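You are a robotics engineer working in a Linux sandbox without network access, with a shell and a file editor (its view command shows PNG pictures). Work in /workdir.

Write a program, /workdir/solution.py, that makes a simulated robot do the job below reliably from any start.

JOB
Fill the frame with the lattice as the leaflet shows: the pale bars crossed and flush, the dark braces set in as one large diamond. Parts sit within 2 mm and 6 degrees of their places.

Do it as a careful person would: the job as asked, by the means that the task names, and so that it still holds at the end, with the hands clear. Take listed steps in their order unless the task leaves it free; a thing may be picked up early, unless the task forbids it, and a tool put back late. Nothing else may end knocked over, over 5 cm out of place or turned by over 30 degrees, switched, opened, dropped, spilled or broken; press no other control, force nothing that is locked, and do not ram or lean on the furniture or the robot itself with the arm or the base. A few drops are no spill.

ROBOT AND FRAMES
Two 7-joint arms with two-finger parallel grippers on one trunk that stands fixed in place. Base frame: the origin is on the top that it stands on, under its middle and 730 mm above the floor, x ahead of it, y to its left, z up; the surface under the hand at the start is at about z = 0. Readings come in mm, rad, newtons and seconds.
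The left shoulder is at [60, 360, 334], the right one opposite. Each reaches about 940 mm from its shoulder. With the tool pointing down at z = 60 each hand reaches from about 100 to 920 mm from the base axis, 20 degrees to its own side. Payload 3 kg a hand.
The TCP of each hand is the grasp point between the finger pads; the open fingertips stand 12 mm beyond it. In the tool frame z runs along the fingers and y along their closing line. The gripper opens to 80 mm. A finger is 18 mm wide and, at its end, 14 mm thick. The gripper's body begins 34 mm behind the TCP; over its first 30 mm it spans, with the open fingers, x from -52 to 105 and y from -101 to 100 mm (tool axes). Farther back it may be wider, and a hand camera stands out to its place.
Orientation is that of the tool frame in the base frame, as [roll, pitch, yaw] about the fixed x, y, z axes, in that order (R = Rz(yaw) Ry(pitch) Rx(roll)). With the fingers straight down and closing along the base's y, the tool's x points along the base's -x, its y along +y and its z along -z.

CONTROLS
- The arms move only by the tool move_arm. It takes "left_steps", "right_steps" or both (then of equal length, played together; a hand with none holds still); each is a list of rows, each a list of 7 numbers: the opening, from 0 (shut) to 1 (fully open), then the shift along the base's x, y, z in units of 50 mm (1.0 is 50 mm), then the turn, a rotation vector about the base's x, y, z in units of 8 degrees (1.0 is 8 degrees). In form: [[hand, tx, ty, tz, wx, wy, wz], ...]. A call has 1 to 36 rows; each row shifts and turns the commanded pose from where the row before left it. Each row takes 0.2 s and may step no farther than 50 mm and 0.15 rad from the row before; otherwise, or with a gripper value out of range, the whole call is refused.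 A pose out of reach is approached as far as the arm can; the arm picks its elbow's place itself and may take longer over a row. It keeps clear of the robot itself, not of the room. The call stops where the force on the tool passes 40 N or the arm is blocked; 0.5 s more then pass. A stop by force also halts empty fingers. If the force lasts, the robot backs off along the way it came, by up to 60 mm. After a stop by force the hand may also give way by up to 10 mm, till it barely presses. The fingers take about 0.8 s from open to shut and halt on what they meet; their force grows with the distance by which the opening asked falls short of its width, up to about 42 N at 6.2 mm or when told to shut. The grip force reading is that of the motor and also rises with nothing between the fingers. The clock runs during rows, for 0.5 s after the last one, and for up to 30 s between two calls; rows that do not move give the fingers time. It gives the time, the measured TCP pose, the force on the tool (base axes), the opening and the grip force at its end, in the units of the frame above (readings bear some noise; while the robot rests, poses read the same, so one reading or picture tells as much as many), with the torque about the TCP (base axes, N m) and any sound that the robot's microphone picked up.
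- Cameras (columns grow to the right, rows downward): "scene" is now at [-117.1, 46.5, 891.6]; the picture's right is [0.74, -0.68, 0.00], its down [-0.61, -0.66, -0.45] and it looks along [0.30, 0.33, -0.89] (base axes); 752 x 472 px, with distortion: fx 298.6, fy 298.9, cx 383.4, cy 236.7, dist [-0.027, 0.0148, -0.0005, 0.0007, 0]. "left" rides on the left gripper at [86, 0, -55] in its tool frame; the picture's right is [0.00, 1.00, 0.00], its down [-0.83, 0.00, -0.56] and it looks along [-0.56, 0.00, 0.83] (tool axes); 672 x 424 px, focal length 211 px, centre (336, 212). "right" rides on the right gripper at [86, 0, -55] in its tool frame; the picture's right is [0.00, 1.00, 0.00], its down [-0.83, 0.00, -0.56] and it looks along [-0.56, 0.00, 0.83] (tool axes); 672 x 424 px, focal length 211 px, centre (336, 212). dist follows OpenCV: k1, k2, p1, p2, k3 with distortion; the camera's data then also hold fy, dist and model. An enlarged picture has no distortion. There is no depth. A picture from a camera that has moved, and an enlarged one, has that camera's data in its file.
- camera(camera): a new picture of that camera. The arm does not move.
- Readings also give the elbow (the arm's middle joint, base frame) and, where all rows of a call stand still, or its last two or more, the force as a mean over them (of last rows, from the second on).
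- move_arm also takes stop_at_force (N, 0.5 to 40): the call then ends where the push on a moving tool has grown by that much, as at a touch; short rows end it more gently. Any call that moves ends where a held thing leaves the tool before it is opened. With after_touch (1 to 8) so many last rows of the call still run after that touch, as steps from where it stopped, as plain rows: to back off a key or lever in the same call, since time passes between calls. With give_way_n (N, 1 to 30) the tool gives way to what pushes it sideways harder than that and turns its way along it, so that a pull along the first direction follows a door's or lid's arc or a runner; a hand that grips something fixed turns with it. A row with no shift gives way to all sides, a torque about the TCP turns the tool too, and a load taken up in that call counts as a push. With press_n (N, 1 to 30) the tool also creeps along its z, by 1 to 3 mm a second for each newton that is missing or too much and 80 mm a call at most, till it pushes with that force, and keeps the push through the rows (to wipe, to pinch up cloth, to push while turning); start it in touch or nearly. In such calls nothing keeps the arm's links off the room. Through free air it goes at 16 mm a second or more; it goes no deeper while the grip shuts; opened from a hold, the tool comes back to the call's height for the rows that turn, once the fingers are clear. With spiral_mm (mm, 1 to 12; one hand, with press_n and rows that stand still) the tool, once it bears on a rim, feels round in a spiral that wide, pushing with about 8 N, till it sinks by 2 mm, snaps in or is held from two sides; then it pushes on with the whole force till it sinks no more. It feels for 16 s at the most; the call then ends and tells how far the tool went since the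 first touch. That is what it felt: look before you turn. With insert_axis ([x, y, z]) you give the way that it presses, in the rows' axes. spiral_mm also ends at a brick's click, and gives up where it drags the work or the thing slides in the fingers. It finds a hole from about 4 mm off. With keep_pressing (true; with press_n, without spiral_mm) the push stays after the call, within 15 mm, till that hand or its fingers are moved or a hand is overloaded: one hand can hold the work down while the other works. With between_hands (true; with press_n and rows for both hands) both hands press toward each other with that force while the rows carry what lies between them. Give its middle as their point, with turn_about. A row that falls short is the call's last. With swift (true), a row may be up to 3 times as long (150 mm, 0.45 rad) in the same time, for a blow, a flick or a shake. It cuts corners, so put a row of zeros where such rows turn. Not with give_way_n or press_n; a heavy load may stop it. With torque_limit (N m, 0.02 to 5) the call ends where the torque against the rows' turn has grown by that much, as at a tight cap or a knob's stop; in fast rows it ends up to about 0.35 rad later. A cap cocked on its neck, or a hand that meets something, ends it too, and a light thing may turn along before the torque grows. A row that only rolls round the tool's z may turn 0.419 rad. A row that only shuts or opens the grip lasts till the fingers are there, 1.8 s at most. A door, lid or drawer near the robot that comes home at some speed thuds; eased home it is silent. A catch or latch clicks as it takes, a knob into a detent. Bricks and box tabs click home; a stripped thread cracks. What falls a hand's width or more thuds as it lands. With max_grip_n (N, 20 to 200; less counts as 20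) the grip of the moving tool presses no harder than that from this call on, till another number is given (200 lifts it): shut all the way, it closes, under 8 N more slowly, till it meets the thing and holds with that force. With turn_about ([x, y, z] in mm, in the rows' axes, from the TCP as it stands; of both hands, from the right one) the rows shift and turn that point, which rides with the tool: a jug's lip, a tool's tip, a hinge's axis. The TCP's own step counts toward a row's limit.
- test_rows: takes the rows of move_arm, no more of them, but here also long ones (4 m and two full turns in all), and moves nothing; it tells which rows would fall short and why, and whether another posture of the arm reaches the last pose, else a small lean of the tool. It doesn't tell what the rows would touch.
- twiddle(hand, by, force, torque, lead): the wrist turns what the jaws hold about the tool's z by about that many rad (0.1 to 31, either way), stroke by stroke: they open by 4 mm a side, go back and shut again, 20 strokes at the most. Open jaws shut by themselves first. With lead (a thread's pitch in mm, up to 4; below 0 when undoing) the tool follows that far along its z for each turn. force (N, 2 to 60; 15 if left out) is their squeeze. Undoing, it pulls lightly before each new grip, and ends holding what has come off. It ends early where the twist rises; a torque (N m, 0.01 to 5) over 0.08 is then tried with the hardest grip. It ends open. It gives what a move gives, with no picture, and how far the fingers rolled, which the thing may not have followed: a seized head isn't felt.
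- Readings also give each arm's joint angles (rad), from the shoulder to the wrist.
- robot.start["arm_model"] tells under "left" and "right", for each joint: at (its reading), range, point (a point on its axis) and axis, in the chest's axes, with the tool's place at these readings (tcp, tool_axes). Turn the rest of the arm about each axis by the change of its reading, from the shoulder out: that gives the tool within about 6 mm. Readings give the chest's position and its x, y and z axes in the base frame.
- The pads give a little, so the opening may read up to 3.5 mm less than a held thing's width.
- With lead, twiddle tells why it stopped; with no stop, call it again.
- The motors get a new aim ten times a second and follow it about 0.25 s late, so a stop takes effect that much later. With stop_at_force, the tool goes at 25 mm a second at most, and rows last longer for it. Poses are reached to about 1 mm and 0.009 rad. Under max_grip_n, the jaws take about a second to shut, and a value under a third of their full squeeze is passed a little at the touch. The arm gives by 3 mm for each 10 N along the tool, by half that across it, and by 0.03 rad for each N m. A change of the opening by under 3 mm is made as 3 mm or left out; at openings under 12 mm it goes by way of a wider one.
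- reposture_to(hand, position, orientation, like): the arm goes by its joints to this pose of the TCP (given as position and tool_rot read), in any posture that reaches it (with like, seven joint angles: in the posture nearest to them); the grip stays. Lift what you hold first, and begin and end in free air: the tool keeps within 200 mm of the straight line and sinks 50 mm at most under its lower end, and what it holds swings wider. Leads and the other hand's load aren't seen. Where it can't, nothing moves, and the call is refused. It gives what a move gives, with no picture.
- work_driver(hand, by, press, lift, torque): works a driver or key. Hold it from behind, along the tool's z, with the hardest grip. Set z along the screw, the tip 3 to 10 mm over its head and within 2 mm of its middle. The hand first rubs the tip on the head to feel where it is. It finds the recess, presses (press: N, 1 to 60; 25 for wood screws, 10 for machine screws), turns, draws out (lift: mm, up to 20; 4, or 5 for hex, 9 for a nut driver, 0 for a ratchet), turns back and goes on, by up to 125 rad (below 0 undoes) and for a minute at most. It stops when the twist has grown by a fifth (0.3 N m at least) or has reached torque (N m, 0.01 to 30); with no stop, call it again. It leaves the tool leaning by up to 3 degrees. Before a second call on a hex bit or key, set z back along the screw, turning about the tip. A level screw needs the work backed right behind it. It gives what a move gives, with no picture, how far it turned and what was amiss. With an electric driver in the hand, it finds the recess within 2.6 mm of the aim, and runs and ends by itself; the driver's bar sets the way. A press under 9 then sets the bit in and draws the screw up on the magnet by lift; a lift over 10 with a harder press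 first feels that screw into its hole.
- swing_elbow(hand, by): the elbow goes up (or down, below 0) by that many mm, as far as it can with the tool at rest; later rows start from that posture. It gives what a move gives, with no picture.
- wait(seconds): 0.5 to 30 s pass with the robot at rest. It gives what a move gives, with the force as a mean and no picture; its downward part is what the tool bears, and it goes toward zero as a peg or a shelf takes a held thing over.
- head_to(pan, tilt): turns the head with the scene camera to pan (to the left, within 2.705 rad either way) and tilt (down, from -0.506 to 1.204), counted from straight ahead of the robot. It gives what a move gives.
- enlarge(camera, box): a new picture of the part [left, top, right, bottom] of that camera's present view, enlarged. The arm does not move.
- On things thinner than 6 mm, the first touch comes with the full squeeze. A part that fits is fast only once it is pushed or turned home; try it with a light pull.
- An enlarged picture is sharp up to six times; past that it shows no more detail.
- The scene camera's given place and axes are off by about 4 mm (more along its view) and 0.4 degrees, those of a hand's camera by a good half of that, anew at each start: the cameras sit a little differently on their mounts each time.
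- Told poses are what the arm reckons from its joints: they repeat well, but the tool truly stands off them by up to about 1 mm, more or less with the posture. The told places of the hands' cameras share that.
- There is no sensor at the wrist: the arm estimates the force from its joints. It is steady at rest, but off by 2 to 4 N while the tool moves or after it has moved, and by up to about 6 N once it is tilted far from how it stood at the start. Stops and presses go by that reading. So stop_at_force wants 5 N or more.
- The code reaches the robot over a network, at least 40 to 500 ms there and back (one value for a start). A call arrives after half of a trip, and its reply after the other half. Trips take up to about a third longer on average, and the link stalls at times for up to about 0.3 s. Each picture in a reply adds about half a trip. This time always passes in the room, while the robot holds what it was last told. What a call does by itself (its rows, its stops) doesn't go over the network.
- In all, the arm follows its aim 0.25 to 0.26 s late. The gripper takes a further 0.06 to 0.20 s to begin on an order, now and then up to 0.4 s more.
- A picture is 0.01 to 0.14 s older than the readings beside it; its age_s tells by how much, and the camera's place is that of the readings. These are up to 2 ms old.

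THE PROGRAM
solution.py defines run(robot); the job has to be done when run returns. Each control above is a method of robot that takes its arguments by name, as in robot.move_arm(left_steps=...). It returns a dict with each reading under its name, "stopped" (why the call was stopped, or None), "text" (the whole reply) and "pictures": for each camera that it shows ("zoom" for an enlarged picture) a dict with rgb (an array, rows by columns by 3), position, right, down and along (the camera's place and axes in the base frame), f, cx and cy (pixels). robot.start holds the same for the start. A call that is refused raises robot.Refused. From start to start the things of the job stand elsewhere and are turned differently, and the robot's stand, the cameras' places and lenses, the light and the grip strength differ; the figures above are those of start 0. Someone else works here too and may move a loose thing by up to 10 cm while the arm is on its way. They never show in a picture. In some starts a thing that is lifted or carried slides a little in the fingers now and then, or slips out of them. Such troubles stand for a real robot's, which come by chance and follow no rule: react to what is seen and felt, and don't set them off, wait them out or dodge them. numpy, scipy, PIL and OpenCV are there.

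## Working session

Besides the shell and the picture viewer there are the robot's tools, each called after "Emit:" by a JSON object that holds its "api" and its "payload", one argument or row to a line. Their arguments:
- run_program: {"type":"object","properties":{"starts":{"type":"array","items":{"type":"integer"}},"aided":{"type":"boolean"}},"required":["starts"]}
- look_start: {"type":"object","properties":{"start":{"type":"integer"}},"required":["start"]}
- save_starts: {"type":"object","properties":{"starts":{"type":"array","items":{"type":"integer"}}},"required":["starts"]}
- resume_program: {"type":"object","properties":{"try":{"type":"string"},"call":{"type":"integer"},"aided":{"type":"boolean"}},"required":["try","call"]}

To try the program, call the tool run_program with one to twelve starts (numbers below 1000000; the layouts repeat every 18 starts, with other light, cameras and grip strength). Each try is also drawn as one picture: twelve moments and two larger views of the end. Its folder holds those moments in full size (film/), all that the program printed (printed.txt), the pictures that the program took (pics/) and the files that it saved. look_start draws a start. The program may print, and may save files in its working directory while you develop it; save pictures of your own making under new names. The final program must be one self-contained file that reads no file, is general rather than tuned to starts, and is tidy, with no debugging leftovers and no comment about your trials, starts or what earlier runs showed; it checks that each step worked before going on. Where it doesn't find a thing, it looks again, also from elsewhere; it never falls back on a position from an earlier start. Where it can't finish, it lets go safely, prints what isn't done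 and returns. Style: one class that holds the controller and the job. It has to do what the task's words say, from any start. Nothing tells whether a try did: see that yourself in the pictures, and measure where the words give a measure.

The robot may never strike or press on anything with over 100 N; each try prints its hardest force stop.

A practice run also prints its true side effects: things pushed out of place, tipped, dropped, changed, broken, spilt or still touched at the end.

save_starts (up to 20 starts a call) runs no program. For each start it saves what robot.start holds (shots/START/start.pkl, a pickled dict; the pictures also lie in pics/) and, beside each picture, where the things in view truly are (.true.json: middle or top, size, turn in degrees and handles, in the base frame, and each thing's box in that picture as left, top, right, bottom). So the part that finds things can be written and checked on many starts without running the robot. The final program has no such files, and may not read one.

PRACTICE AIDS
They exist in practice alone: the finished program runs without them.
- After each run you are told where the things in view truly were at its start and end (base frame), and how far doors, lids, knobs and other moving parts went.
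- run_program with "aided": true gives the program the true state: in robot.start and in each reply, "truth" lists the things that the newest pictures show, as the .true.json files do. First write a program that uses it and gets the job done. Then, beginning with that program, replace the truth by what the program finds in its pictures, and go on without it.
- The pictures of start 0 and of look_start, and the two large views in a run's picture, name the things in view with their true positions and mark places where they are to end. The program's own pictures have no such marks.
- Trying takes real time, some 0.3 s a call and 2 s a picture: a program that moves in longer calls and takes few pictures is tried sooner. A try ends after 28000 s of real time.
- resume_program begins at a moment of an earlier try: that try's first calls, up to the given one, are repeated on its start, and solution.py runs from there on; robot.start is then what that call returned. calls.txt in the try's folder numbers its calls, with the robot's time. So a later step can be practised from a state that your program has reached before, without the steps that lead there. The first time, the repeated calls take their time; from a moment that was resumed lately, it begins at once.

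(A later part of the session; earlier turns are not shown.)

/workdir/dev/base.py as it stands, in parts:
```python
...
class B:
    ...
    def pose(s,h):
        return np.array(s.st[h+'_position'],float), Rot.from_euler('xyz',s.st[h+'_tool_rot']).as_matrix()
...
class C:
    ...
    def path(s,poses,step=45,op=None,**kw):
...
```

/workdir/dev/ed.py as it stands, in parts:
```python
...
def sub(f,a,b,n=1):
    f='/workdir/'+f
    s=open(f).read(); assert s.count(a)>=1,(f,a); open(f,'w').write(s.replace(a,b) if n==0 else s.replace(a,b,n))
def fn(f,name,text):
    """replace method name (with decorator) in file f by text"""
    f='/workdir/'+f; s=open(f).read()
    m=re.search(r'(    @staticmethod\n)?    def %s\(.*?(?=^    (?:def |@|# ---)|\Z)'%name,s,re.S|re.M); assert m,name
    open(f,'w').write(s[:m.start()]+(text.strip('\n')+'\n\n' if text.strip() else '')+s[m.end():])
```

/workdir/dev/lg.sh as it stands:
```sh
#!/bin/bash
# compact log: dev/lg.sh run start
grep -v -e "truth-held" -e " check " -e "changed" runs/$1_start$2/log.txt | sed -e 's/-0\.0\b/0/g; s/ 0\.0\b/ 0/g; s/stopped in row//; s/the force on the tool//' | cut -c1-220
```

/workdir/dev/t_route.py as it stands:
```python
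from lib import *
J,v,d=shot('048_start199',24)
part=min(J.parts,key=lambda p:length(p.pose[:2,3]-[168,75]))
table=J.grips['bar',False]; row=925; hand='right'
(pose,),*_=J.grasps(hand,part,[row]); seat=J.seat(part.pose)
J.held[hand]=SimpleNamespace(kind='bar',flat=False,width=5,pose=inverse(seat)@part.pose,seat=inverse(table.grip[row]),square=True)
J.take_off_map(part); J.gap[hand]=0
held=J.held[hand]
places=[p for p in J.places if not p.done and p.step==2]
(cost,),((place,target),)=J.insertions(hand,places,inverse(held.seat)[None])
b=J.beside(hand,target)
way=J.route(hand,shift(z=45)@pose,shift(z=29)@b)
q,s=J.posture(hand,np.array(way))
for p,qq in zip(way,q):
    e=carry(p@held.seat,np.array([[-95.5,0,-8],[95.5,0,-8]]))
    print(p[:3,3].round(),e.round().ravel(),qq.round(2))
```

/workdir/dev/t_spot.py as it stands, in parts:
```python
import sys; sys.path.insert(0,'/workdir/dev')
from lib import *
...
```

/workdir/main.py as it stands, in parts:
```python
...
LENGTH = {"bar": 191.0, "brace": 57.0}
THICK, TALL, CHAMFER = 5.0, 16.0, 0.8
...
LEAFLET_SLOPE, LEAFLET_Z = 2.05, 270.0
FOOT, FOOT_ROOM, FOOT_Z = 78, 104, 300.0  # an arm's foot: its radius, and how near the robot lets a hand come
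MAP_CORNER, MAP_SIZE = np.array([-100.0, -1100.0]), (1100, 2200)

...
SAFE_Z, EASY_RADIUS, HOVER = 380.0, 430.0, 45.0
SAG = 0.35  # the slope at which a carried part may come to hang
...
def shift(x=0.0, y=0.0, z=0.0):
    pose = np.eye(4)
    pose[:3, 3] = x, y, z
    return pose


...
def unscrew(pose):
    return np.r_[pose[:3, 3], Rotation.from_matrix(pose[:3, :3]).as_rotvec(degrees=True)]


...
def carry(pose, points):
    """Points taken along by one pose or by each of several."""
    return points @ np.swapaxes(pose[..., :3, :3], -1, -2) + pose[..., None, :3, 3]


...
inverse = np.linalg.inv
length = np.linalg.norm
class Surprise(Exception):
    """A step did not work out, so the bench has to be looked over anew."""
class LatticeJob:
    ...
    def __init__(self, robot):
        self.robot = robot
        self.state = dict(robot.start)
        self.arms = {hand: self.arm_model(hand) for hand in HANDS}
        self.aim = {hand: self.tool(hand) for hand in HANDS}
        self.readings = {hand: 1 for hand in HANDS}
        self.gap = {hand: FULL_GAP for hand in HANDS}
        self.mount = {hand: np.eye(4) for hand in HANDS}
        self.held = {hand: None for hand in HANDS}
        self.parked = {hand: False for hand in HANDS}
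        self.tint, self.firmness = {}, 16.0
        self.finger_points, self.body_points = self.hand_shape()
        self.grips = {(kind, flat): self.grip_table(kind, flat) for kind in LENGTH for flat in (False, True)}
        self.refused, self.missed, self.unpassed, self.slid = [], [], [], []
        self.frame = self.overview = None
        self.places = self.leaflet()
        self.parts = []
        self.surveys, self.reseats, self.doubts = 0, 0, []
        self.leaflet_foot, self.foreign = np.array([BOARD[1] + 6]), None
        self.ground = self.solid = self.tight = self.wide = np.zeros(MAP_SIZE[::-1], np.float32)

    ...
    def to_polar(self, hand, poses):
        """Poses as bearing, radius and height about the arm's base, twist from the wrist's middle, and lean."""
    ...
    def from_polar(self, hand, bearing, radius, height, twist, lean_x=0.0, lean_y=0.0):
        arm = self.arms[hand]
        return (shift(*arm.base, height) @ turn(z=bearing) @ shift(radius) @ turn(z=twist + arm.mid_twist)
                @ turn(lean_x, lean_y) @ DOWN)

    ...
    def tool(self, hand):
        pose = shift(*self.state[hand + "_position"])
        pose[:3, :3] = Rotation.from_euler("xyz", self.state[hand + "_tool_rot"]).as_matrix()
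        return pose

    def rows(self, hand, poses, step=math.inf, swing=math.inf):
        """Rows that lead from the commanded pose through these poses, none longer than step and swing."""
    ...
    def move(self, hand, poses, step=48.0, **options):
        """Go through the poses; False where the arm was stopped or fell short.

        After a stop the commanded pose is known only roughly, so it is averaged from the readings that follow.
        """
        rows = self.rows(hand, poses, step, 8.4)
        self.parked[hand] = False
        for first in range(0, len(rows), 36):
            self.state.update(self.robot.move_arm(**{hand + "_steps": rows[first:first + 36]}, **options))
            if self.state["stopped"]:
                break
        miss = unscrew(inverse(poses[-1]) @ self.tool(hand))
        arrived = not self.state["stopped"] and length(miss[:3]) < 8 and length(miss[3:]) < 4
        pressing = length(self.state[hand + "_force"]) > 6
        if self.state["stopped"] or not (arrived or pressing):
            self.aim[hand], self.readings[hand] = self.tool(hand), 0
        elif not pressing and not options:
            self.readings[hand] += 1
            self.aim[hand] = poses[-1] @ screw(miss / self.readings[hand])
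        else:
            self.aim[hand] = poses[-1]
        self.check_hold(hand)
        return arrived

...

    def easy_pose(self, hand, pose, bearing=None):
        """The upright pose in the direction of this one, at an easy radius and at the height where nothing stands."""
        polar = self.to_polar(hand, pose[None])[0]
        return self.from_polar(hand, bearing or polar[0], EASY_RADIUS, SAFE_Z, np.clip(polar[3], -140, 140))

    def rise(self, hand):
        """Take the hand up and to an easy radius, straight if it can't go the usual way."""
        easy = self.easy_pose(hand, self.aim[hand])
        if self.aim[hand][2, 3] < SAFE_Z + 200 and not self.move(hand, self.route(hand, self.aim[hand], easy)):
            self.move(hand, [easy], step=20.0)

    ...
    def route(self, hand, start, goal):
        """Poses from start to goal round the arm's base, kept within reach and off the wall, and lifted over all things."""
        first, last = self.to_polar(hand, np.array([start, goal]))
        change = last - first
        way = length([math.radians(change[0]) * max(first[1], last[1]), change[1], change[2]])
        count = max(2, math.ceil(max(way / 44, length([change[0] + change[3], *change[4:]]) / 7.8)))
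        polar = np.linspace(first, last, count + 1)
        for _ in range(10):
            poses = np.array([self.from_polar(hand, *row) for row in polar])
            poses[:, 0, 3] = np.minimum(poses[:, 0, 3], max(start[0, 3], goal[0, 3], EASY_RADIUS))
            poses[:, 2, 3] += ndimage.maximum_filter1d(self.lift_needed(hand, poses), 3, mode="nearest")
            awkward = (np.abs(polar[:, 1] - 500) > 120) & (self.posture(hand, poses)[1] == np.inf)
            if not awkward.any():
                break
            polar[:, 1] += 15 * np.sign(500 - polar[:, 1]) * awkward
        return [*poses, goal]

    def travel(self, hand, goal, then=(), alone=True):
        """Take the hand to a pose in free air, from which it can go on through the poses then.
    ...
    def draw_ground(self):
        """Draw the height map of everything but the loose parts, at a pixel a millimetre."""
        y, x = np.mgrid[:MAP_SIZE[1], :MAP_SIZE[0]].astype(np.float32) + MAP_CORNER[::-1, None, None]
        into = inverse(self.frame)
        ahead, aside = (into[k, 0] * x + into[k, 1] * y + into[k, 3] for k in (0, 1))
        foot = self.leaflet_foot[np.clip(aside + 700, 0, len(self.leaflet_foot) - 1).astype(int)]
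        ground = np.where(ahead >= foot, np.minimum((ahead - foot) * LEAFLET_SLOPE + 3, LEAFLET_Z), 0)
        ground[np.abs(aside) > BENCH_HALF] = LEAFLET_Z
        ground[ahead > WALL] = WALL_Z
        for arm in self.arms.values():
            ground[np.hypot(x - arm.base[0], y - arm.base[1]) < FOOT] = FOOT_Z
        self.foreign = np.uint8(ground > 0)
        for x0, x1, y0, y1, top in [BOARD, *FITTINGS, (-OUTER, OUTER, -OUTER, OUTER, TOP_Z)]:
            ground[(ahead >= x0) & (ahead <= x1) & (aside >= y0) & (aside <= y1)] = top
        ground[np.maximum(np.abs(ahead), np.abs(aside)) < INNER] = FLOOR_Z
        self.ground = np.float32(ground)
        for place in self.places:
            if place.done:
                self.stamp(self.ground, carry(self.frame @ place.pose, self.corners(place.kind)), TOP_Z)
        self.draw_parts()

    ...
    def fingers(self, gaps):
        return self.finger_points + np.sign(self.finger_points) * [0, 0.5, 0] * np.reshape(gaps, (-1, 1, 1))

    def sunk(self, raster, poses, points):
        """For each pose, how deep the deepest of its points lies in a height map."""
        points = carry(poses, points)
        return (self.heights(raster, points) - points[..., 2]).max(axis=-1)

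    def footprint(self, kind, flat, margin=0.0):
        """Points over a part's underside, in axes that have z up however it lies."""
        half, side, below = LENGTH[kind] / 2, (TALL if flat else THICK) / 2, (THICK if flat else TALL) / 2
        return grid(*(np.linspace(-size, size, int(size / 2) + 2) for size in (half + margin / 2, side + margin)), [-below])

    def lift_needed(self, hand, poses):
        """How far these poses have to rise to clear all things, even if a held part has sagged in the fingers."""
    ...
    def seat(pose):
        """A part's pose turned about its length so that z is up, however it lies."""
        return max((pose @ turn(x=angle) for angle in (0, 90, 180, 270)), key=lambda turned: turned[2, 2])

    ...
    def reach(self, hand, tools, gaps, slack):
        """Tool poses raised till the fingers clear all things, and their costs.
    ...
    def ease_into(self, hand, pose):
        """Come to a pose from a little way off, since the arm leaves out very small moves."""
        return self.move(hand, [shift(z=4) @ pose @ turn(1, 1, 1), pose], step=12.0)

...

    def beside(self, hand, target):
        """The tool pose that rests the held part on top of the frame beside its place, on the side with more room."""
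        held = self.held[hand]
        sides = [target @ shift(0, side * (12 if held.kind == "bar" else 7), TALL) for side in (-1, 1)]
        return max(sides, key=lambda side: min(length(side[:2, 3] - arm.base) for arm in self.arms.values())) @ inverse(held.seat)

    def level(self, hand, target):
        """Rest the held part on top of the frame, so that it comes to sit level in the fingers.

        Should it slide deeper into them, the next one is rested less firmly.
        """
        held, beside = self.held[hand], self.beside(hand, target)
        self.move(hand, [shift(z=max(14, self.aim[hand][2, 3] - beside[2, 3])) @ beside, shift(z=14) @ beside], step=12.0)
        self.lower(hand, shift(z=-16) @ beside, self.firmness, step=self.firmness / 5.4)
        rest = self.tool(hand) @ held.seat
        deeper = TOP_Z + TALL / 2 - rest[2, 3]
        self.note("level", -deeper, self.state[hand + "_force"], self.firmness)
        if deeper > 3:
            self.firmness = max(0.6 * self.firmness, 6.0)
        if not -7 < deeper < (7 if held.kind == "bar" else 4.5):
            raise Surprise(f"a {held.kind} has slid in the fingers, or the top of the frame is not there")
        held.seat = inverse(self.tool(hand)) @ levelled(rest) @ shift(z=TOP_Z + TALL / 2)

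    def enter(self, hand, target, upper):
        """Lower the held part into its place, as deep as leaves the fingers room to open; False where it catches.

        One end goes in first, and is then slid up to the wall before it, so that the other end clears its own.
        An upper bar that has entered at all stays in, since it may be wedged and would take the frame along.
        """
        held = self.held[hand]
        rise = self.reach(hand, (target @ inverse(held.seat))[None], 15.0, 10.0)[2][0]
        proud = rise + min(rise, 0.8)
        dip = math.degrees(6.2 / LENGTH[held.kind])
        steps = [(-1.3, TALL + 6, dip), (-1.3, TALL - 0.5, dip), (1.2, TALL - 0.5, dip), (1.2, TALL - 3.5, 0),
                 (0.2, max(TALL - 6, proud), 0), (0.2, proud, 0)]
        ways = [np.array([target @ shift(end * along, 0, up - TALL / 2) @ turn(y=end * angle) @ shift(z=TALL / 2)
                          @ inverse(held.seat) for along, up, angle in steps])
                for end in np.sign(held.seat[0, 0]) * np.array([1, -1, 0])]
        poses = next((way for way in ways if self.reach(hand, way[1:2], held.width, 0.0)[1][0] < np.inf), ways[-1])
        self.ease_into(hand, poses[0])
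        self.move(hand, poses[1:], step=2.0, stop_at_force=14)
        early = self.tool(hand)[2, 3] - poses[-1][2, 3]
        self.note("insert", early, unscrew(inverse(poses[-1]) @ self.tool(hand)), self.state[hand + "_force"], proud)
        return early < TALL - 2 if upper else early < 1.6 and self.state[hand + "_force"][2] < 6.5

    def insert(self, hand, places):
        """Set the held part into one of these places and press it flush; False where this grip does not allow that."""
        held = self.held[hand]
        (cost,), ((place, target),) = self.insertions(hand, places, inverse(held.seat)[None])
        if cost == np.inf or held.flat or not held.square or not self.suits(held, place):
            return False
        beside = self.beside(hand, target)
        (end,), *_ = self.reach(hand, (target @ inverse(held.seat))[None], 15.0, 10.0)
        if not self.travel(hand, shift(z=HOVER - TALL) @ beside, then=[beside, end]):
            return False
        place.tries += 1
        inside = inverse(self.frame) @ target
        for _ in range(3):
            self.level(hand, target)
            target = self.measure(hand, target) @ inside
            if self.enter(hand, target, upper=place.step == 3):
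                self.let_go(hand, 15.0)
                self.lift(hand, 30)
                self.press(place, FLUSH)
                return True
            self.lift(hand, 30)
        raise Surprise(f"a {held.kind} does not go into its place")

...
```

View /tmp/a.png

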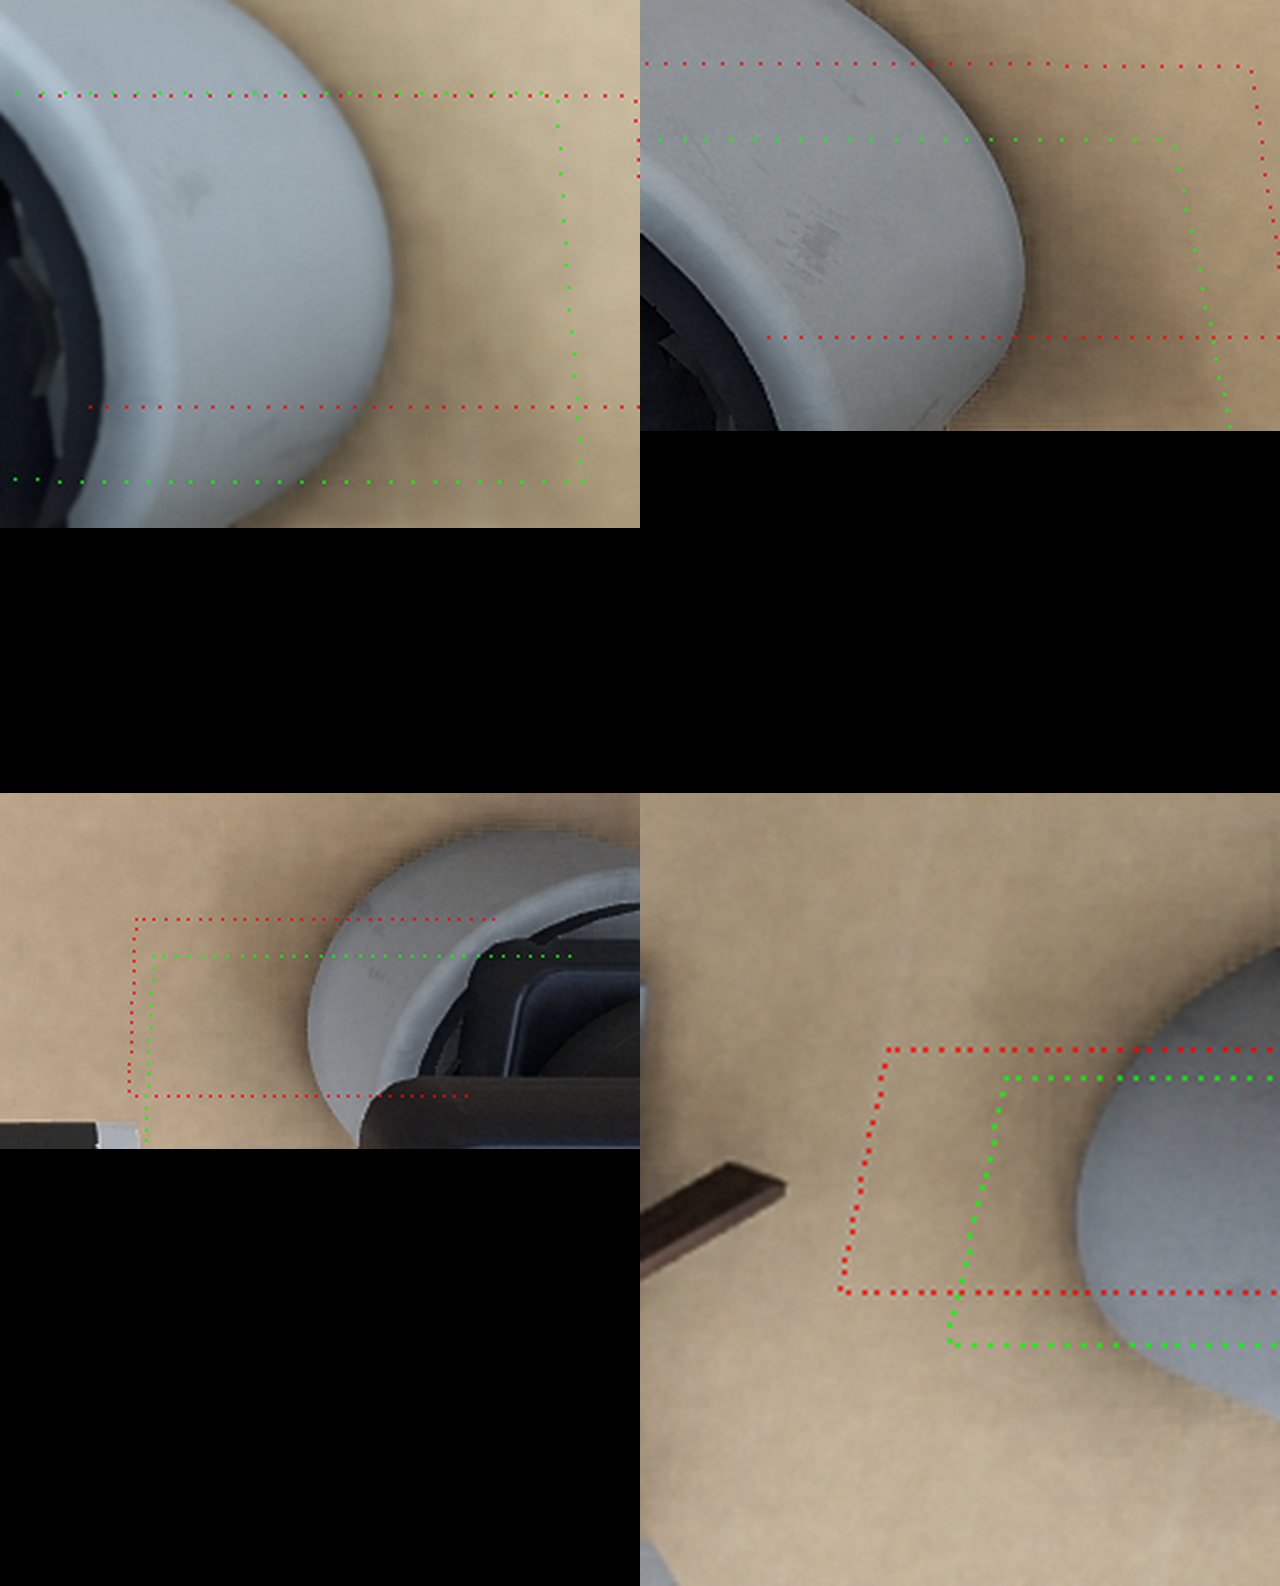

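```bash
cd /workdir; cat > /tmp/e.py <<'E'
import sys; sys.path.insert(0,'/workdir/dev')
from ed import *
sub('src/00_head.py',"""FOOT, FOOT_ROOM, FOOT_Z = 78, 104, 300.0  # an arm's foot: its radius, and how near the robot lets a hand come
""","""# The robot's own posts: the radius of the foot, how near a hand may come to it, and the berth to give in passing.
ARM_POST, TRUNK_POST, POST_Z = (78, 104, 160), (55, 62, 100), 300.0
""")
sub('src/00_head.py',"""        self.aim = {hand""","""        self.posts = [(arm.base, *ARM_POST) for arm in self.arms.values()] + [(np.zeros(2), *TRUNK_POST)]
        self.aim = {hand""")
sub('src/50_map.py',"""        for arm in self.arms.values():
            ground[np.hypot(x - arm.base[0], y - arm.base[1]) < FOOT] = FOOT_Z
""","""        for middle, radius, _, _ in self.posts:
            ground[np.hypot(x - middle[0], y - middle[1]) < radius] = POST_Z
""")
sub('src/50_map.py',"""        for arm in self.arms.values():
            cv2.circle(self.wide, np.int32(arm.base - MAP_CORNER).tolist(), FOOT_ROOM, FOOT_Z, cv2.FILLED)
""","""        for middle, _, room, _ in self.posts:
            cv2.circle(self.wide, np.int32(middle - MAP_CORNER).tolist(), room, POST_Z, cv2.FILLED)
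""")
fn('src/50_map.py','lift_needed','''
    def bulk(self, hand):
        """Points on a hand and on the part it holds, as low as that may come to hang should it sag in the fingers."""
        points, held = np.r_[self.fingers(self.gap[hand])[0], self.body_points], self.held[hand]
        if held:
            under = self.footprint(held.kind, held.flat)
            under[:, 2] -= SAG * np.abs(under[:, 0] - inverse(held.seat)[0, 3])
            points = np.r_[points, carry(held.seat, under)]
        return points

    def stand_off(self, poses, bulk):
        """These poses, moved outward till the bulk is clear of the robot's shoulders and trunk."""
        poses = poses.copy()
        for middle, _, _, berth in self.posts * 3:
            lack = berth - length(carry(poses, bulk)[..., :2] - middle, axis=2).min(axis=1, keepdims=True)
            outward = poses[:, :2, 3] - middle
            poses[:, :2, 3] += np.maximum(lack, 0) * outward / length(outward, axis=1, keepdims=True)
        return poses
''')
sub('src/20_motion.py','''        """Poses from start to goal round the arm's base, kept within reach and off the wall, and lifted over all things."""''',
 '''        """Poses from start to goal round the arm's base: within reach, off the wall and the posts, and over all things."""''')
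sub('src/20_motion.py',"""        polar = np.linspace(first, last, count + 1)
""","""        polar, bulk = np.linspace(first, last, count + 1), self.bulk(hand)
""")
sub('src/20_motion.py',"""            poses[:, 2, 3] += ndimage.maximum_filter1d(self.lift_needed(hand, poses), 3, mode="nearest")
""","""            poses[1:-1] = self.stand_off(poses[1:-1], bulk)
            lifts = np.maximum(self.sunk(self.wide, poses, bulk) + 15, 0)
            poses[:, 2, 3] += ndimage.maximum_filter1d(lifts, 3, mode="nearest")
""")
fn('src/20_motion.py','easy_pose','''
    def easy_pose(self, hand, pose, bearing=None):
        """The upright pose in the direction of this one, at an easy radius and at the height where nothing stands.

        A held part is kept out in front, where it has room to swing.
        """
        polar, limit = self.to_polar(hand, pose[None])[0], 50 if self.held[hand] else 180
        bearing = bearing or np.clip(polar[0], -limit, limit)
        return self.from_polar(hand, bearing, EASY_RADIUS, SAFE_Z, np.clip(polar[3], -140, 140))
''')
sub('src/20_motion.py',"""        self.parked[hand] = False
        for first in range(0, len(rows), 36):
            self.state.update(self.robot.move_arm(**{hand + "_steps": rows[first:first + 36]}, **options))
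            if self.state["stopped"]:
                break
        miss = unscrew(inverse(poses[-1]) @ self.tool(hand))
        arrived = not self.state["stopped"] and length(miss[:3]) < 8 and length(miss[3:]) < 4
        pressing = length(self.state[hand + "_force"]) > 6
        if self.state["stopped"] or not (arrived or pressing):
""","""        self.parked[hand] = stopped = False
        for first in range(0, len(rows), 36):
            self.state.update(self.robot.move_arm(**{hand + "_steps": rows[first:first + 36]}, **options))
            stopped = self.state["stopped"] or "out of reach" in self.state["text"]
            if stopped:
                break
        miss = unscrew(inverse(poses[-1]) @ self.tool(hand))
        arrived = not stopped and length(miss[:3]) < 8 and length(miss[3:]) < 4
        pressing = length(self.state[hand + "_force"]) > 6
        if stopped or not (arrived or pressing):
""")
fn('src/70_skills.py','beside','''
    def beside(self, hand, target):
        """Tool poses that hold the part on top of the frame beside its place, on the side with more room.

        In the first, its long end is as far out as the arm allows, so that it lands on top even if it has sagged.
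        """
        held = self.held[hand]
        sides = [target @ shift(0, side * (12 if held.kind == "bar" else 7), TALL) for side in (-1, 1)]
        side = max(sides, key=lambda side: min(length(side[:2, 3] - arm.base) for arm in self.arms.values()))
        outs = -np.sign(held.seat[0, 0]) * LENGTH[held.kind] * np.array([0, 0.03, 0.06, 0.1, 0.13])
        poses = np.array([side @ shift(out) @ inverse(held.seat) for out in outs])
        free = np.cumprod(self.reach(hand, poses, 0.0, 10.0)[1] < np.inf).sum()
        return poses[max(free - 2, 0)], poses[0]
''')
sub('src/70_skills.py',"""        held, beside = self.held[hand], self.beside(hand, target)
        self.move(hand, [shift(z=max(14, self.aim[hand][2, 3] - beside[2, 3])) @ beside, shift(z=14) @ beside], step=12.0)
""","""        held, (beyond, beside) = self.held[hand], self.beside(hand, target)
        height = max(14, self.aim[hand][2, 3] - beside[2, 3])
        if not self.move(hand, [shift(z=height) @ beyond, shift(z=14) @ beyond, shift(z=14) @ beside], step=12.0):
            raise Surprise(f"the {hand} hand is held up over the frame")
""")
sub('src/70_skills.py',"""        beside = self.beside(hand, target)
        (end,), *_ = self.reach(hand, (target @ inverse(held.seat))[None], 15.0, 10.0)
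        if not self.travel(hand, shift(z=HOVER - TALL) @ beside, then=[beside, end]):
""","""        beyond, beside = self.beside(hand, target)
        (end,), *_ = self.reach(hand, (target @ inverse(held.seat))[None], 15.0, 10.0)
        if not self.travel(hand, shift(z=HOVER - TALL) @ beyond, then=[shift(z=14) @ beyond, beside, end]):
""")
sub('src/70_skills.py',"""        self.ease_into(hand, poses[0])
""","""        if not self.ease_into(hand, poses[0]):
            self.refused.append((hand, poses[-1]))
            raise Surprise(f"the {hand} hand can't bring its {held.kind} over its place")
""")
sub('src/99_tail.py',"\ndef run","\n\ndef run")
E
python3 /tmp/e.py; sed -i 's/b=J.beside(hand,target)/b=J.beside(hand,target)[0]/' dev/t_route.py; dev/build.sh h_log; grep -n "FOOT\|lift_needed" main.py; cd dev; python3 t_route.py
```

```text
1723 solution.py
[168. 126.  96.] [168. 170.  77. 168. -21.  77.] [ 1.38  0.45 -0.    2.07 -0.09  1.06 -3.27]
[190.  95.  96.] [196. 139.  77. 171. -50.  77.] [ 1.31  0.4  -0.    2.15 -0.06  1.02 -3.23]
[190. 111.  96.] [202. 154.  77. 153. -31.  77.] [ 1.3   0.43 -0.    2.09 -0.    1.05 -3.15]
[198. 113.  96.] [215. 154.  77. 142. -22.  77.] [ 1.27  0.44  0.    2.08  0.05  1.06 -3.08]
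[205. 118.  95.] [227. 156.  76. 131.  -9.  76.] [ 1.25  0.45  0.    2.06  0.1   1.06 -3.  ]
[208. 128.  86.] [235. 163.  68. 119.  11.  68.] [ 1.23  0.49  0.    2.03  0.15  1.04 -2.93]
[210. 141.  85.] [241. 172.  66. 106.  37.  66.] [ 1.22  0.51  0.    1.99  0.21  1.04 -2.84]
[214. 149.  85.] [250. 177.  66.  98.  60.  66.] [ 1.21  0.53  0.01  1.98  0.26  1.03 -2.76]
[220. 156.  85.] [259. 179.  66.  93.  83.  66.] [ 1.19  0.53  0.01  1.97  0.31  1.01 -2.68]
[223. 167.  85.] [264. 184.  66.  88. 111.  66.] [ 1.18  0.54  0.01  1.95  0.36  0.99 -2.6 ]
[223. 181.  87.] [266. 192.  68.  82. 143.  68.] [ 1.18  0.55  0.01  1.94  0.42  0.97 -2.51]
[220. 198.  90.] [264. 203.  71.  75. 178.  71.] [ 1.19  0.56  0.01  1.92  0.47  0.94 -2.41]
[231. 200.  98.] [275. 200.  79.  84. 200.  79.] [ 1.17  0.54  0.01  1.93  0.51  0.91 -2.33]
[259. 188.  98.] [303. 182.  79. 113. 207.  79.] [ 1.12  0.53  0.02  1.97  0.54  0.87 -2.28]
[283. 182.  98.] [326. 171.  79. 141. 220.  79.] [ 1.07  0.52  0.02  1.98  0.58  0.83 -2.23]
[302. 183. 115.] [343. 166.  96. 167. 239.  96.] [ 1.05  0.49  0.02  1.98  0.6   0.82 -2.14]
[315. 190. 115.] [353. 168.  96. 188. 263.  96.] [ 1.04  0.5   0.02  1.98  0.64  0.77 -2.05]
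[321. 202. 115.] [357. 175.  96. 205. 291.  96.] [ 1.04  0.51  0.02  1.96  0.67  0.71 -1.95]
[320. 217. 115.] [352. 186.  96. 216. 321.  96.] [ 1.06  0.53  0.03  1.95  0.7   0.65 -1.84]
[311. 236. 115.] [338. 201.  96. 222. 353.  96.] [ 1.1   0.54  0.03  1.94  0.73  0.57 -1.7 ]
[294. 257. 115.] [316. 219.  96. 220. 384.  96.] [ 1.15  0.56  0.04  1.93  0.74  0.49 -1.55]
[269. 279. 115.] [286. 238.  96. 213. 414.  96.] [ 1.2   0.58  0.05  1.93  0.71  0.39 -1.36]
[280. 285. 115.] [292. 242.  96. 242. 426.  96.] [ 1.2   0.59  0.06  1.91  0.67  0.34 -1.2 ]
[296. 290. 115.] [302. 246.  96. 277. 436.  96.] [ 1.19  0.62  0.05  1.89  0.61  0.29 -1.03]
[258. 310. 115.] [258. 266.  96. 258. 457.  96.] [ 1.27  0.63  0.04  1.9   0.44  0.21 -0.69]
[258. 310.  78.] [258. 266.  59. 258. 457.  59.] [ 1.26  0.71  0.06  1.87  0.5   0.16 -0.75]
```

Emit:
{"api": "run_program", "payload": {
  "starts": [199,211,171,153,217,229]
}}

```text
start 199: the program ran to its end; ended at 1231 s after 648 calls; force stops 1, the hardest at 40 N; side effects: none; picture: runs/053_start199/film.png
truly, at the start (base frame, mm): notched bar middle [202.0, 586.0, 19.0], turned 86.0 degrees; notched bar middle [242.0, 620.0, 19.0], turned -90.0 degrees; notched bar middle [284.0, 620.0, 19.0], turned -90.0 degrees; notched bar middle [326.0, 620.0, 19.0], turned -90.0 degrees; notched bar middle [368.0, 620.0, 19.0], turned -90.0 degrees; notched bar middle [410.0, 620.0, 19.0], turned -90.0 degrees; pointed brace middle [299.0, -24.0, 19.0], turned 10.0 degrees; pointed brace middle [333.0, 175.0, 19.0], turned 23.0 degrees; pointed brace middle [472.0, 366.0, 3.0], turned -84.0 degrees; pointed brace middle [473.0, 253.0, 8.0], turned -79.0 degrees; pointed brace middle [283.0, 88.0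, 19.0], turned 81.0 degrees; pointed brace middle [403.0, 85.0, 19.0], turned 172.0 degrees; pointed brace middle [433.0, 24.0, 19.0], turned -121.0 degrees; pointed brace middle [175.0, 197.0, 19.0], turned 13.0 degrees; lattice frame middle [293.0, 350.0, 20.0], turned -90.0 degrees; lattice panel parts board middle [305.0, 350.0, 8.0], turned -90.0 degrees
truly, at the end (base frame, mm): notched bar middle [247.0, 350.0, 22.0], turned 90.0 degrees; notched bar middle [340.0, 350.0, 22.0], turned -90.0 degrees; notched bar middle [293.0, 350.0, 22.0], turned 90.0 degrees; notched bar middle [294.0, 304.0, 22.0], turned -180.0 degrees; notched bar middle [293.0, 350.0, 22.0], turned -180.0 degrees; notched bar middle [293.0, 397.0, 22.0], turned -180.0 degrees; pointed brace middle [224.0, 373.0, 22.0], turned 45.0 degrees; pointed brace middle [363.0, 328.0, 22.0], turned 45.0 degrees; pointed brace middle [224.0, 327.0, 22.0], turned -44.0 degrees; pointed brace middle [317.0, 281.0, 22.0], turned -135.0 degrees; pointed brace middle [316.0, 420.0, 22.0], turned 135.0 degrees; pointed brace middle [362.0, 374.0, 22.0], turned 135.0 degrees; pointed brace middle [270.0, 420.0, 22.0], turned 45.0 degrees; pointed brace middle [270.0, 281.0, 22.0], turned -45.0 degrees
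Done.

start 211: the program ran to its end; ended at 1490 s after 661 calls; force stops 0; side effects: none; picture: runs/053_start211/film.png
truly, at the start (base frame, mm): notched bar middle [242.0, 620.0, 19.0], turned -90.0 degrees; notched bar middle [284.0, 620.0, 19.0], turned -90.0 degrees; notched bar middle [326.0, 620.0, 19.0], turned -90.0 degrees; notched bar middle [368.0, 620.0, 19.0], turned -90.0 degrees; notched bar middle [410.0, 620.0, 19.0], turned -90.0 degrees; pointed brace middle [429.0, 67.0, 19.0], turned -45.0 degrees; pointed brace middle [482.0, 367.0, 3.0], turned -107.0 degrees; pointed brace middle [445.0, 176.0, 19.0], turned 23.0 degrees; pointed brace middle [308.0, 212.0, 19.0], turned 164.0 degrees; pointed brace middle [151.0, 12.0, 19.0], turned -146.0 degrees; pointed brace middle [185.0, 116.0, 19.0], turned 176.0 degrees; pointed brace middle [166.0, 79.0, 19.0], turned 148.0 degrees; pointed brace middle [288.0, 80.0, 19.0], turned 143.0 degrees; lattice frame middle [293.0, 350.0, 20.0], turned -90.0 degrees; lattice panel leaflet middle [593.0, 377.0, 133.0], turned -89.0 degrees; split spindle middle [266.0, -235.0, 82.0], turned 10.0 degrees
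truly, at the end (base frame, mm): 
Done.

start 171: the program ran to its end; ended at 1276 s after 692 calls; force stops 1, the hardest at 40 N; side effects: none; picture: runs/053_start171/film.png
truly, at the start (base frame, mm): notched bar middle [250.0, 520.0, 19.0], turned -90.0 degrees; notched bar middle [334.0, 520.0, 19.0], turned -90.0 degrees; notched bar middle [376.0, 520.0, 19.0], turned -90.0 degrees; notched bar middle [418.0, 520.0, 19.0], turned -90.0 degrees; notched bar middle [460.0, 520.0, 19.0], turned -90.0 degrees; pointed brace middle [237.0, 64.0, 19.0], turned -70.0 degrees; pointed brace middle [490.0, 229.0, 19.0], turned 96.0 degrees; pointed brace middle [381.0, 45.0, 19.0], turned -90.0 degrees; pointed brace middle [518.0, 29.0, 8.0], turned 79.0 degrees; pointed brace middle [390.0, -138.0, 19.0], turned 77.0 degrees; pointed brace middle [479.0, -125.0, 19.0], turned 168.0 degrees; pointed brace middle [337.0, -39.0, 19.0], turned -14.0 degrees; pointed brace middle [339.0, -88.0, 19.0], turned -9.0 degrees; lattice panel leaflet middle [628.0, 320.0, 133.0], turned -91.0 degrees; lattice frame middle [343.0, 250.0, 20.0], turned -90.0 degrees; lattice panel parts board middle [355.0, 250.0, 8.0], turned -90.0 degrees
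truly, at the end (base frame, mm): notched bar middle [344.0, 250.0, 22.0], turned -90.0 degrees; notched bar middle [297.0, 250.0, 22.0], turned 90.0 degrees; notched bar middle [390.0, 250.0, 22.0], turned -90.0 degrees; notched bar middle [343.0, 250.0, 22.0], turned -180.0 degrees; notched bar middle [344.0, 204.0, 22.0], turned -180.0 degrees; notched bar middle [343.0, 296.0, 22.0], turned -180.0 degrees; pointed brace middle [366.0, 319.0, 22.0], turned -45.0 degrees; pointed brace middle [275.0, 226.0, 22.0], turned 135.0 degrees; pointed brace middle [413.0, 273.0, 22.0], turned -44.0 degrees; pointed brace middle [367.0, 181.0, 22.0], turned 45.0 degrees; pointed brace middle [320.0, 319.0, 22.0], turned 45.0 degrees; pointed brace middle [321.0, 181.0, 22.0], turned -44.0 degrees; pointed brace middle [274.0, 273.0, 22.0], turned -135.0 degrees; pointed brace middle [413.0, 228.0, 22.0], turned 45.0 degrees
Done.

start 153: the program ran to its end; ended at 1181 s after 648 calls; force stops 1, the hardest at 40 N; side effects: none; picture: runs/053_start153/film.png
truly, at the start (base frame, mm): notched bar middle [334.0, 520.0, 19.0], turned -90.0 degrees; notched bar middle [376.0, 520.0, 19.0], turned -90.0 degrees; notched bar middle [418.0, 520.0, 19.0], turned -90.0 degrees; notched bar middle [460.0, 520.0, 19.0], turned -90.0 degrees; pointed brace middle [237.0, 64.0, 19.0], turned -70.0 degrees; pointed brace middle [490.0, 229.0, 19.0], turned 96.0 degrees; pointed brace middle [381.0, 45.0, 19.0], turned -90.0 degrees; pointed brace middle [518.0, 29.0, 8.0], turned 79.0 degrees; pointed brace middle [390.0, -138.0, 19.0], turned 77.0 degrees; pointed brace middle [479.0, -125.0, 19.0], turned 168.0 degrees; pointed brace middle [337.0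, -39.0, 19.0], turned -13.0 degrees; pointed brace middle [339.0, -88.0, 19.0], turned -9.0 degrees; lattice panel leaflet middle [628.0, 321.0, 133.0], turned -91.0 degrees; lattice frame middle [343.0, 250.0, 20.0], turned -90.0 degrees; lattice panel parts board middle [355.0, 250.0, 8.0], turned -90.0 degrees
truly, at the end (base frame, mm): notched bar middle [344.0, 250.0, 22.0], turned -90.0 degrees; notched bar middle [297.0, 250.0, 22.0], turned 90.0 degrees; notched bar middle [390.0, 251.0, 22.0], turned -90.0 degrees; notched bar middle [344.0, 251.0, 22.0], turned -180.0 degrees; notched bar middle [344.0, 204.0, 22.0], turned -180.0 degrees; notched bar middle [344.0, 297.0, 22.0], turned -180.0 degrees; pointed brace middle [367.0, 320.0, 22.0], turned -45.0 degrees; pointed brace middle [275.0, 227.0, 22.0], turned -45.0 degrees; pointed brace middle [413.0, 274.0, 22.0], turned -45.0 degrees; pointed brace middle [367.0, 181.0, 22.0], turned 45.0 degrees; pointed brace middle [320.0, 320.0, 22.0], turned -135.0 degrees; pointed brace middle [321.0, 181.0, 22.0], turned -45.0 degrees; pointed brace middle [274.0, 273.0, 22.0], turned -135.0 degrees; pointed brace middle [413.0, 228.0, 22.0], turned 45.0 degrees
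Done.

start 217: the program ran to its end; ended at 1121 s after 615 calls; force stops 0; side effects: none; picture: runs/053_start217/film.png
truly, at the start (base frame, mm): notched bar middle [326.0, 620.0, 19.0], turned -90.0 degrees; notched bar middle [368.0, 620.0, 19.0], turned -90.0 degrees; notched bar middle [410.0, 620.0, 19.0], turned -90.0 degrees; pointed brace middle [299.0, -24.0, 19.0], turned 10.0 degrees; pointed brace middle [333.0, 175.0, 19.0], turned 23.0 degrees; pointed brace middle [472.0, 366.0, 3.0], turned -84.0 degrees; pointed brace middle [473.0, 253.0, 8.0], turned -79.0 degrees; pointed brace middle [283.0, 88.0, 19.0], turned 81.0 degrees; pointed brace middle [403.0, 85.0, 19.0], turned 172.0 degrees; pointed brace middle [433.0, 24.0, 19.0], turned -121.0 degrees; pointed brace middle [175.0, 197.0, 19.0], turned 13.0 degrees; lattice panel leaflet middle [604.0, 342.0, 133.0], turned -90.0 degrees; lattice frame middle [293.0, 350.0, 20.0], turned -90.0 degrees; lattice panel parts board middle [305.0, 350.0, 8.0], turned -90.0 degrees; split spindle middle [266.0, -235.0, 82.0], turned 10.0 degrees
truly, at the end (base frame, mm): notched bar middle [247.0, 350.0, 22.0], turned 90.0 degrees; notched bar middle [293.0, 350.0, 22.0], turned 90.0 degrees; notched bar middle [340.0, 350.0, 22.0], turned -90.0 degrees; notched bar middle [294.0, 304.0, 22.0], turned -180.0 degrees; notched bar middle [293.0, 350.0, 22.0], turned -180.0 degrees; notched bar middle [293.0, 397.0, 22.0], turned -180.0 degrees; pointed brace middle [224.0, 373.0, 22.0], turned 46.0 degrees; pointed brace middle [363.0, 327.0, 22.0], turned 46.0 degrees; pointed brace middle [224.0, 327.0, 22.0], turned -44.0 degrees; pointed brace middle [316.0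, 281.0, 22.0], turned -135.0 degrees; pointed brace middle [317.0, 420.0, 22.0], turned 135.0 degrees; pointed brace middle [363.0, 374.0, 22.0], turned 135.0 degrees; pointed brace middle [270.0, 419.0, 22.0], turned 45.0 degrees; pointed brace middle [271.0, 281.0, 22.0], turned -45.0 degrees
Done.

start 229: the program ran to its end; ended at 1491 s after 788 calls; force stops 2, the hardest at 40 N; side effects: none; picture: runs/053_start229/film.png
truly, at the start (base frame, mm): notched bar middle [284.0, 620.0, 19.0], turned -90.0 degrees; notched bar middle [326.0, 620.0, 19.0], turned -90.0 degrees; notched bar middle [368.0, 620.0, 19.0], turned -90.0 degrees; notched bar middle [410.0, 620.0, 19.0], turned -90.0 degrees; pointed brace middle [429.0, 67.0, 19.0], turned -45.0 degrees; pointed brace middle [482.0, 368.0, 3.0], turned -106.0 degrees; pointed brace middle [445.0, 176.0, 19.0], turned 23.0 degrees; pointed brace middle [308.0, 212.0, 19.0], turned 164.0 degrees; pointed brace middle [151.0, 12.0, 19.0], turned -146.0 degrees; pointed brace middle [185.0, 116.0, 19.0], turned 176.0 degrees; pointed brace middle [166.0, 79.0, 19.0], turned 148.0 degrees; pointed brace middle [288.0, 80.0, 19.0], turned 143.0 degrees; lattice panel leaflet middle [593.0, 377.0, 133.0], turned -89.0 degrees; lattice frame middle [293.0, 350.0, 20.0], turned -90.0 degrees; lattice panel parts board middle [305.0, 350.0, 8.0], turned -90.0 degrees
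truly, at the end (base frame, mm): 
Done.
```

```bash
cd /workdir; cp main.py dev/main_053.py; for s in 199 211 171 153 217 229; do echo == $s; dev/lg.sh 053 $s | awk '/Looking|Trace|REFUSED|lost|short|stop|plan None|hand_over/ || ($3=="insert" && $4>1.2) || ($3=="press" && ($4>0.9||$4<-0.9)) || ($3=="level" && ($4>2||$4<-2))' | cut -c1-140 | head -40; done
```

```text
== 199
 135 #18 level 8.74 (0.70 1.10 1.00) 16.00
Looking again: a bar has slid in the fingers, or the top of the frame is not there.
 414 #32    stop right None [4.2 -7.4 0.3] (0.00 0.00 -0.10)
 494 #34 level 3.35 (0.20 0.70 1.00) 16.00
1090 #56 hand_over left left
1098 #56    stop left row 4 (left hand): F passed its li [-0.5 -0.3 3.3] (1.10 1.80 0.40)
1134 #57 hand_over left right
== 211
 396 #23 hand_over left right
 442 #24    stop right None [4.0 -6.6 0.8] (-1.00 -0.80 1.20)
 979 #39 REFUSED right [272.6 422.8 68.2 -158.2 -65.7 -25.1]
1195 #45 plan None
1244 #45    stop left None [15.1 -6.8 -210.8] (-0.90 1.80 -1.00)
1245 #45    stop left None [14.5 -6.0 -208.7] (-0.40 2.00 -1.10)
1322 #56 hand_over left left
1373 #57 hand_over left right
== 171
 243 #21 plan None
 265 #21    stop left row 10 (left hand): F passed its l [22.5 -14.4 -0.2] (-2.30 -0.20 1.30)
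 316 #31 plan None
 358 #31    short left lift rub [-2.1 -1.9 -3.4] (-3.10 0.30 -1.20) 1
 426 #41 lost 0.00 16.00 [159.5 576.4 60.6]
Looking again: the left hand does not hold its bar.
 523 #52 hand_over left right
== 153
 242 #21 plan None
 262 #21    stop left row 2 (left hand): F passed its li [24.8 -24.7 0.1] (-1.00 1.20 -0.90)
 308 #31 plan None
 352 #31    short left lift rub [-2.7 -1.9 -4.3] (-1.10 0.10 -3.00) 1
 456 #41 hand_over left right
 700 #49 insert 5.14 [-2.2 0.1 -4.7 0.2 0.1 -0.2] (-0.80 1.30 -1.50) 0.00
1060 #62 level -3.60 (-2.60 -1.20 -0.30) 16.00
== 217
 336 #24    stop right None [4.2 -6.8 0.4] (1.00 -1.50 1.60)
 767 #38    short right ease_into measure [0.1 -2.2 -0.5] (0.50 1.50 1.20) 1
 771 #39 insert 1.21 [0.1 0 -1.2 -0.4 -0.1 0.3] (-0.40 -0.60 1.00) 8.88
 984 #47 hand_over left left
1027 #48 hand_over left right
== 229
 343 #23 hand_over left right
 403 #25    stop right None [4.4 -7.1 0.7] (1.10 -0.30 0.70)
 408 #26 insert 3.76 [-1.9 -0.4 -3.2 -0.1 -0.2 -0.1] (1.10 -0.30 9.40) 0.00
 414 #26    stop right None [5.5 -8.5 -0.2] (1.20 -0.50 0.00)
 416 #27    stop right None [1.5 4.0 2.2] (2.00 0.40 0.90)
Looking again: the right hand can't bring its bar over its place.
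 526 #36    stop right None [2.3 -4.1 2.5] (2.80 -1.10 0.20)
 531 #37 insert 2.26 [-1.0 0.7 -2.1 0.2 -0.3 -0.5] (1.60 -1.20 7.90) 0.00
 538 #37    stop right None [2.9 -3.8 2.4] (1.50 -1.00 0.70)
1174 #58 plan None
1218 #58    stop left None [16.1 -6.5 -210.2] (-0.80 1.00 -1.10)
1219 #58    stop left None [15.6 -5.6 -208.2] (-0.30 1.10 -0.90)
1222 #58 REFUSED left [350.8 707.0 230.0 -117.0 -117.0 -19.6]
1266 #68 plan None
1351 #79 hand_over left left
1358 #79    stop left row 4 (left hand): F passed its li [-0.3 -0.8 3.3] (-0.70 1.30 0.50)
1395 #80 hand_over left right
```

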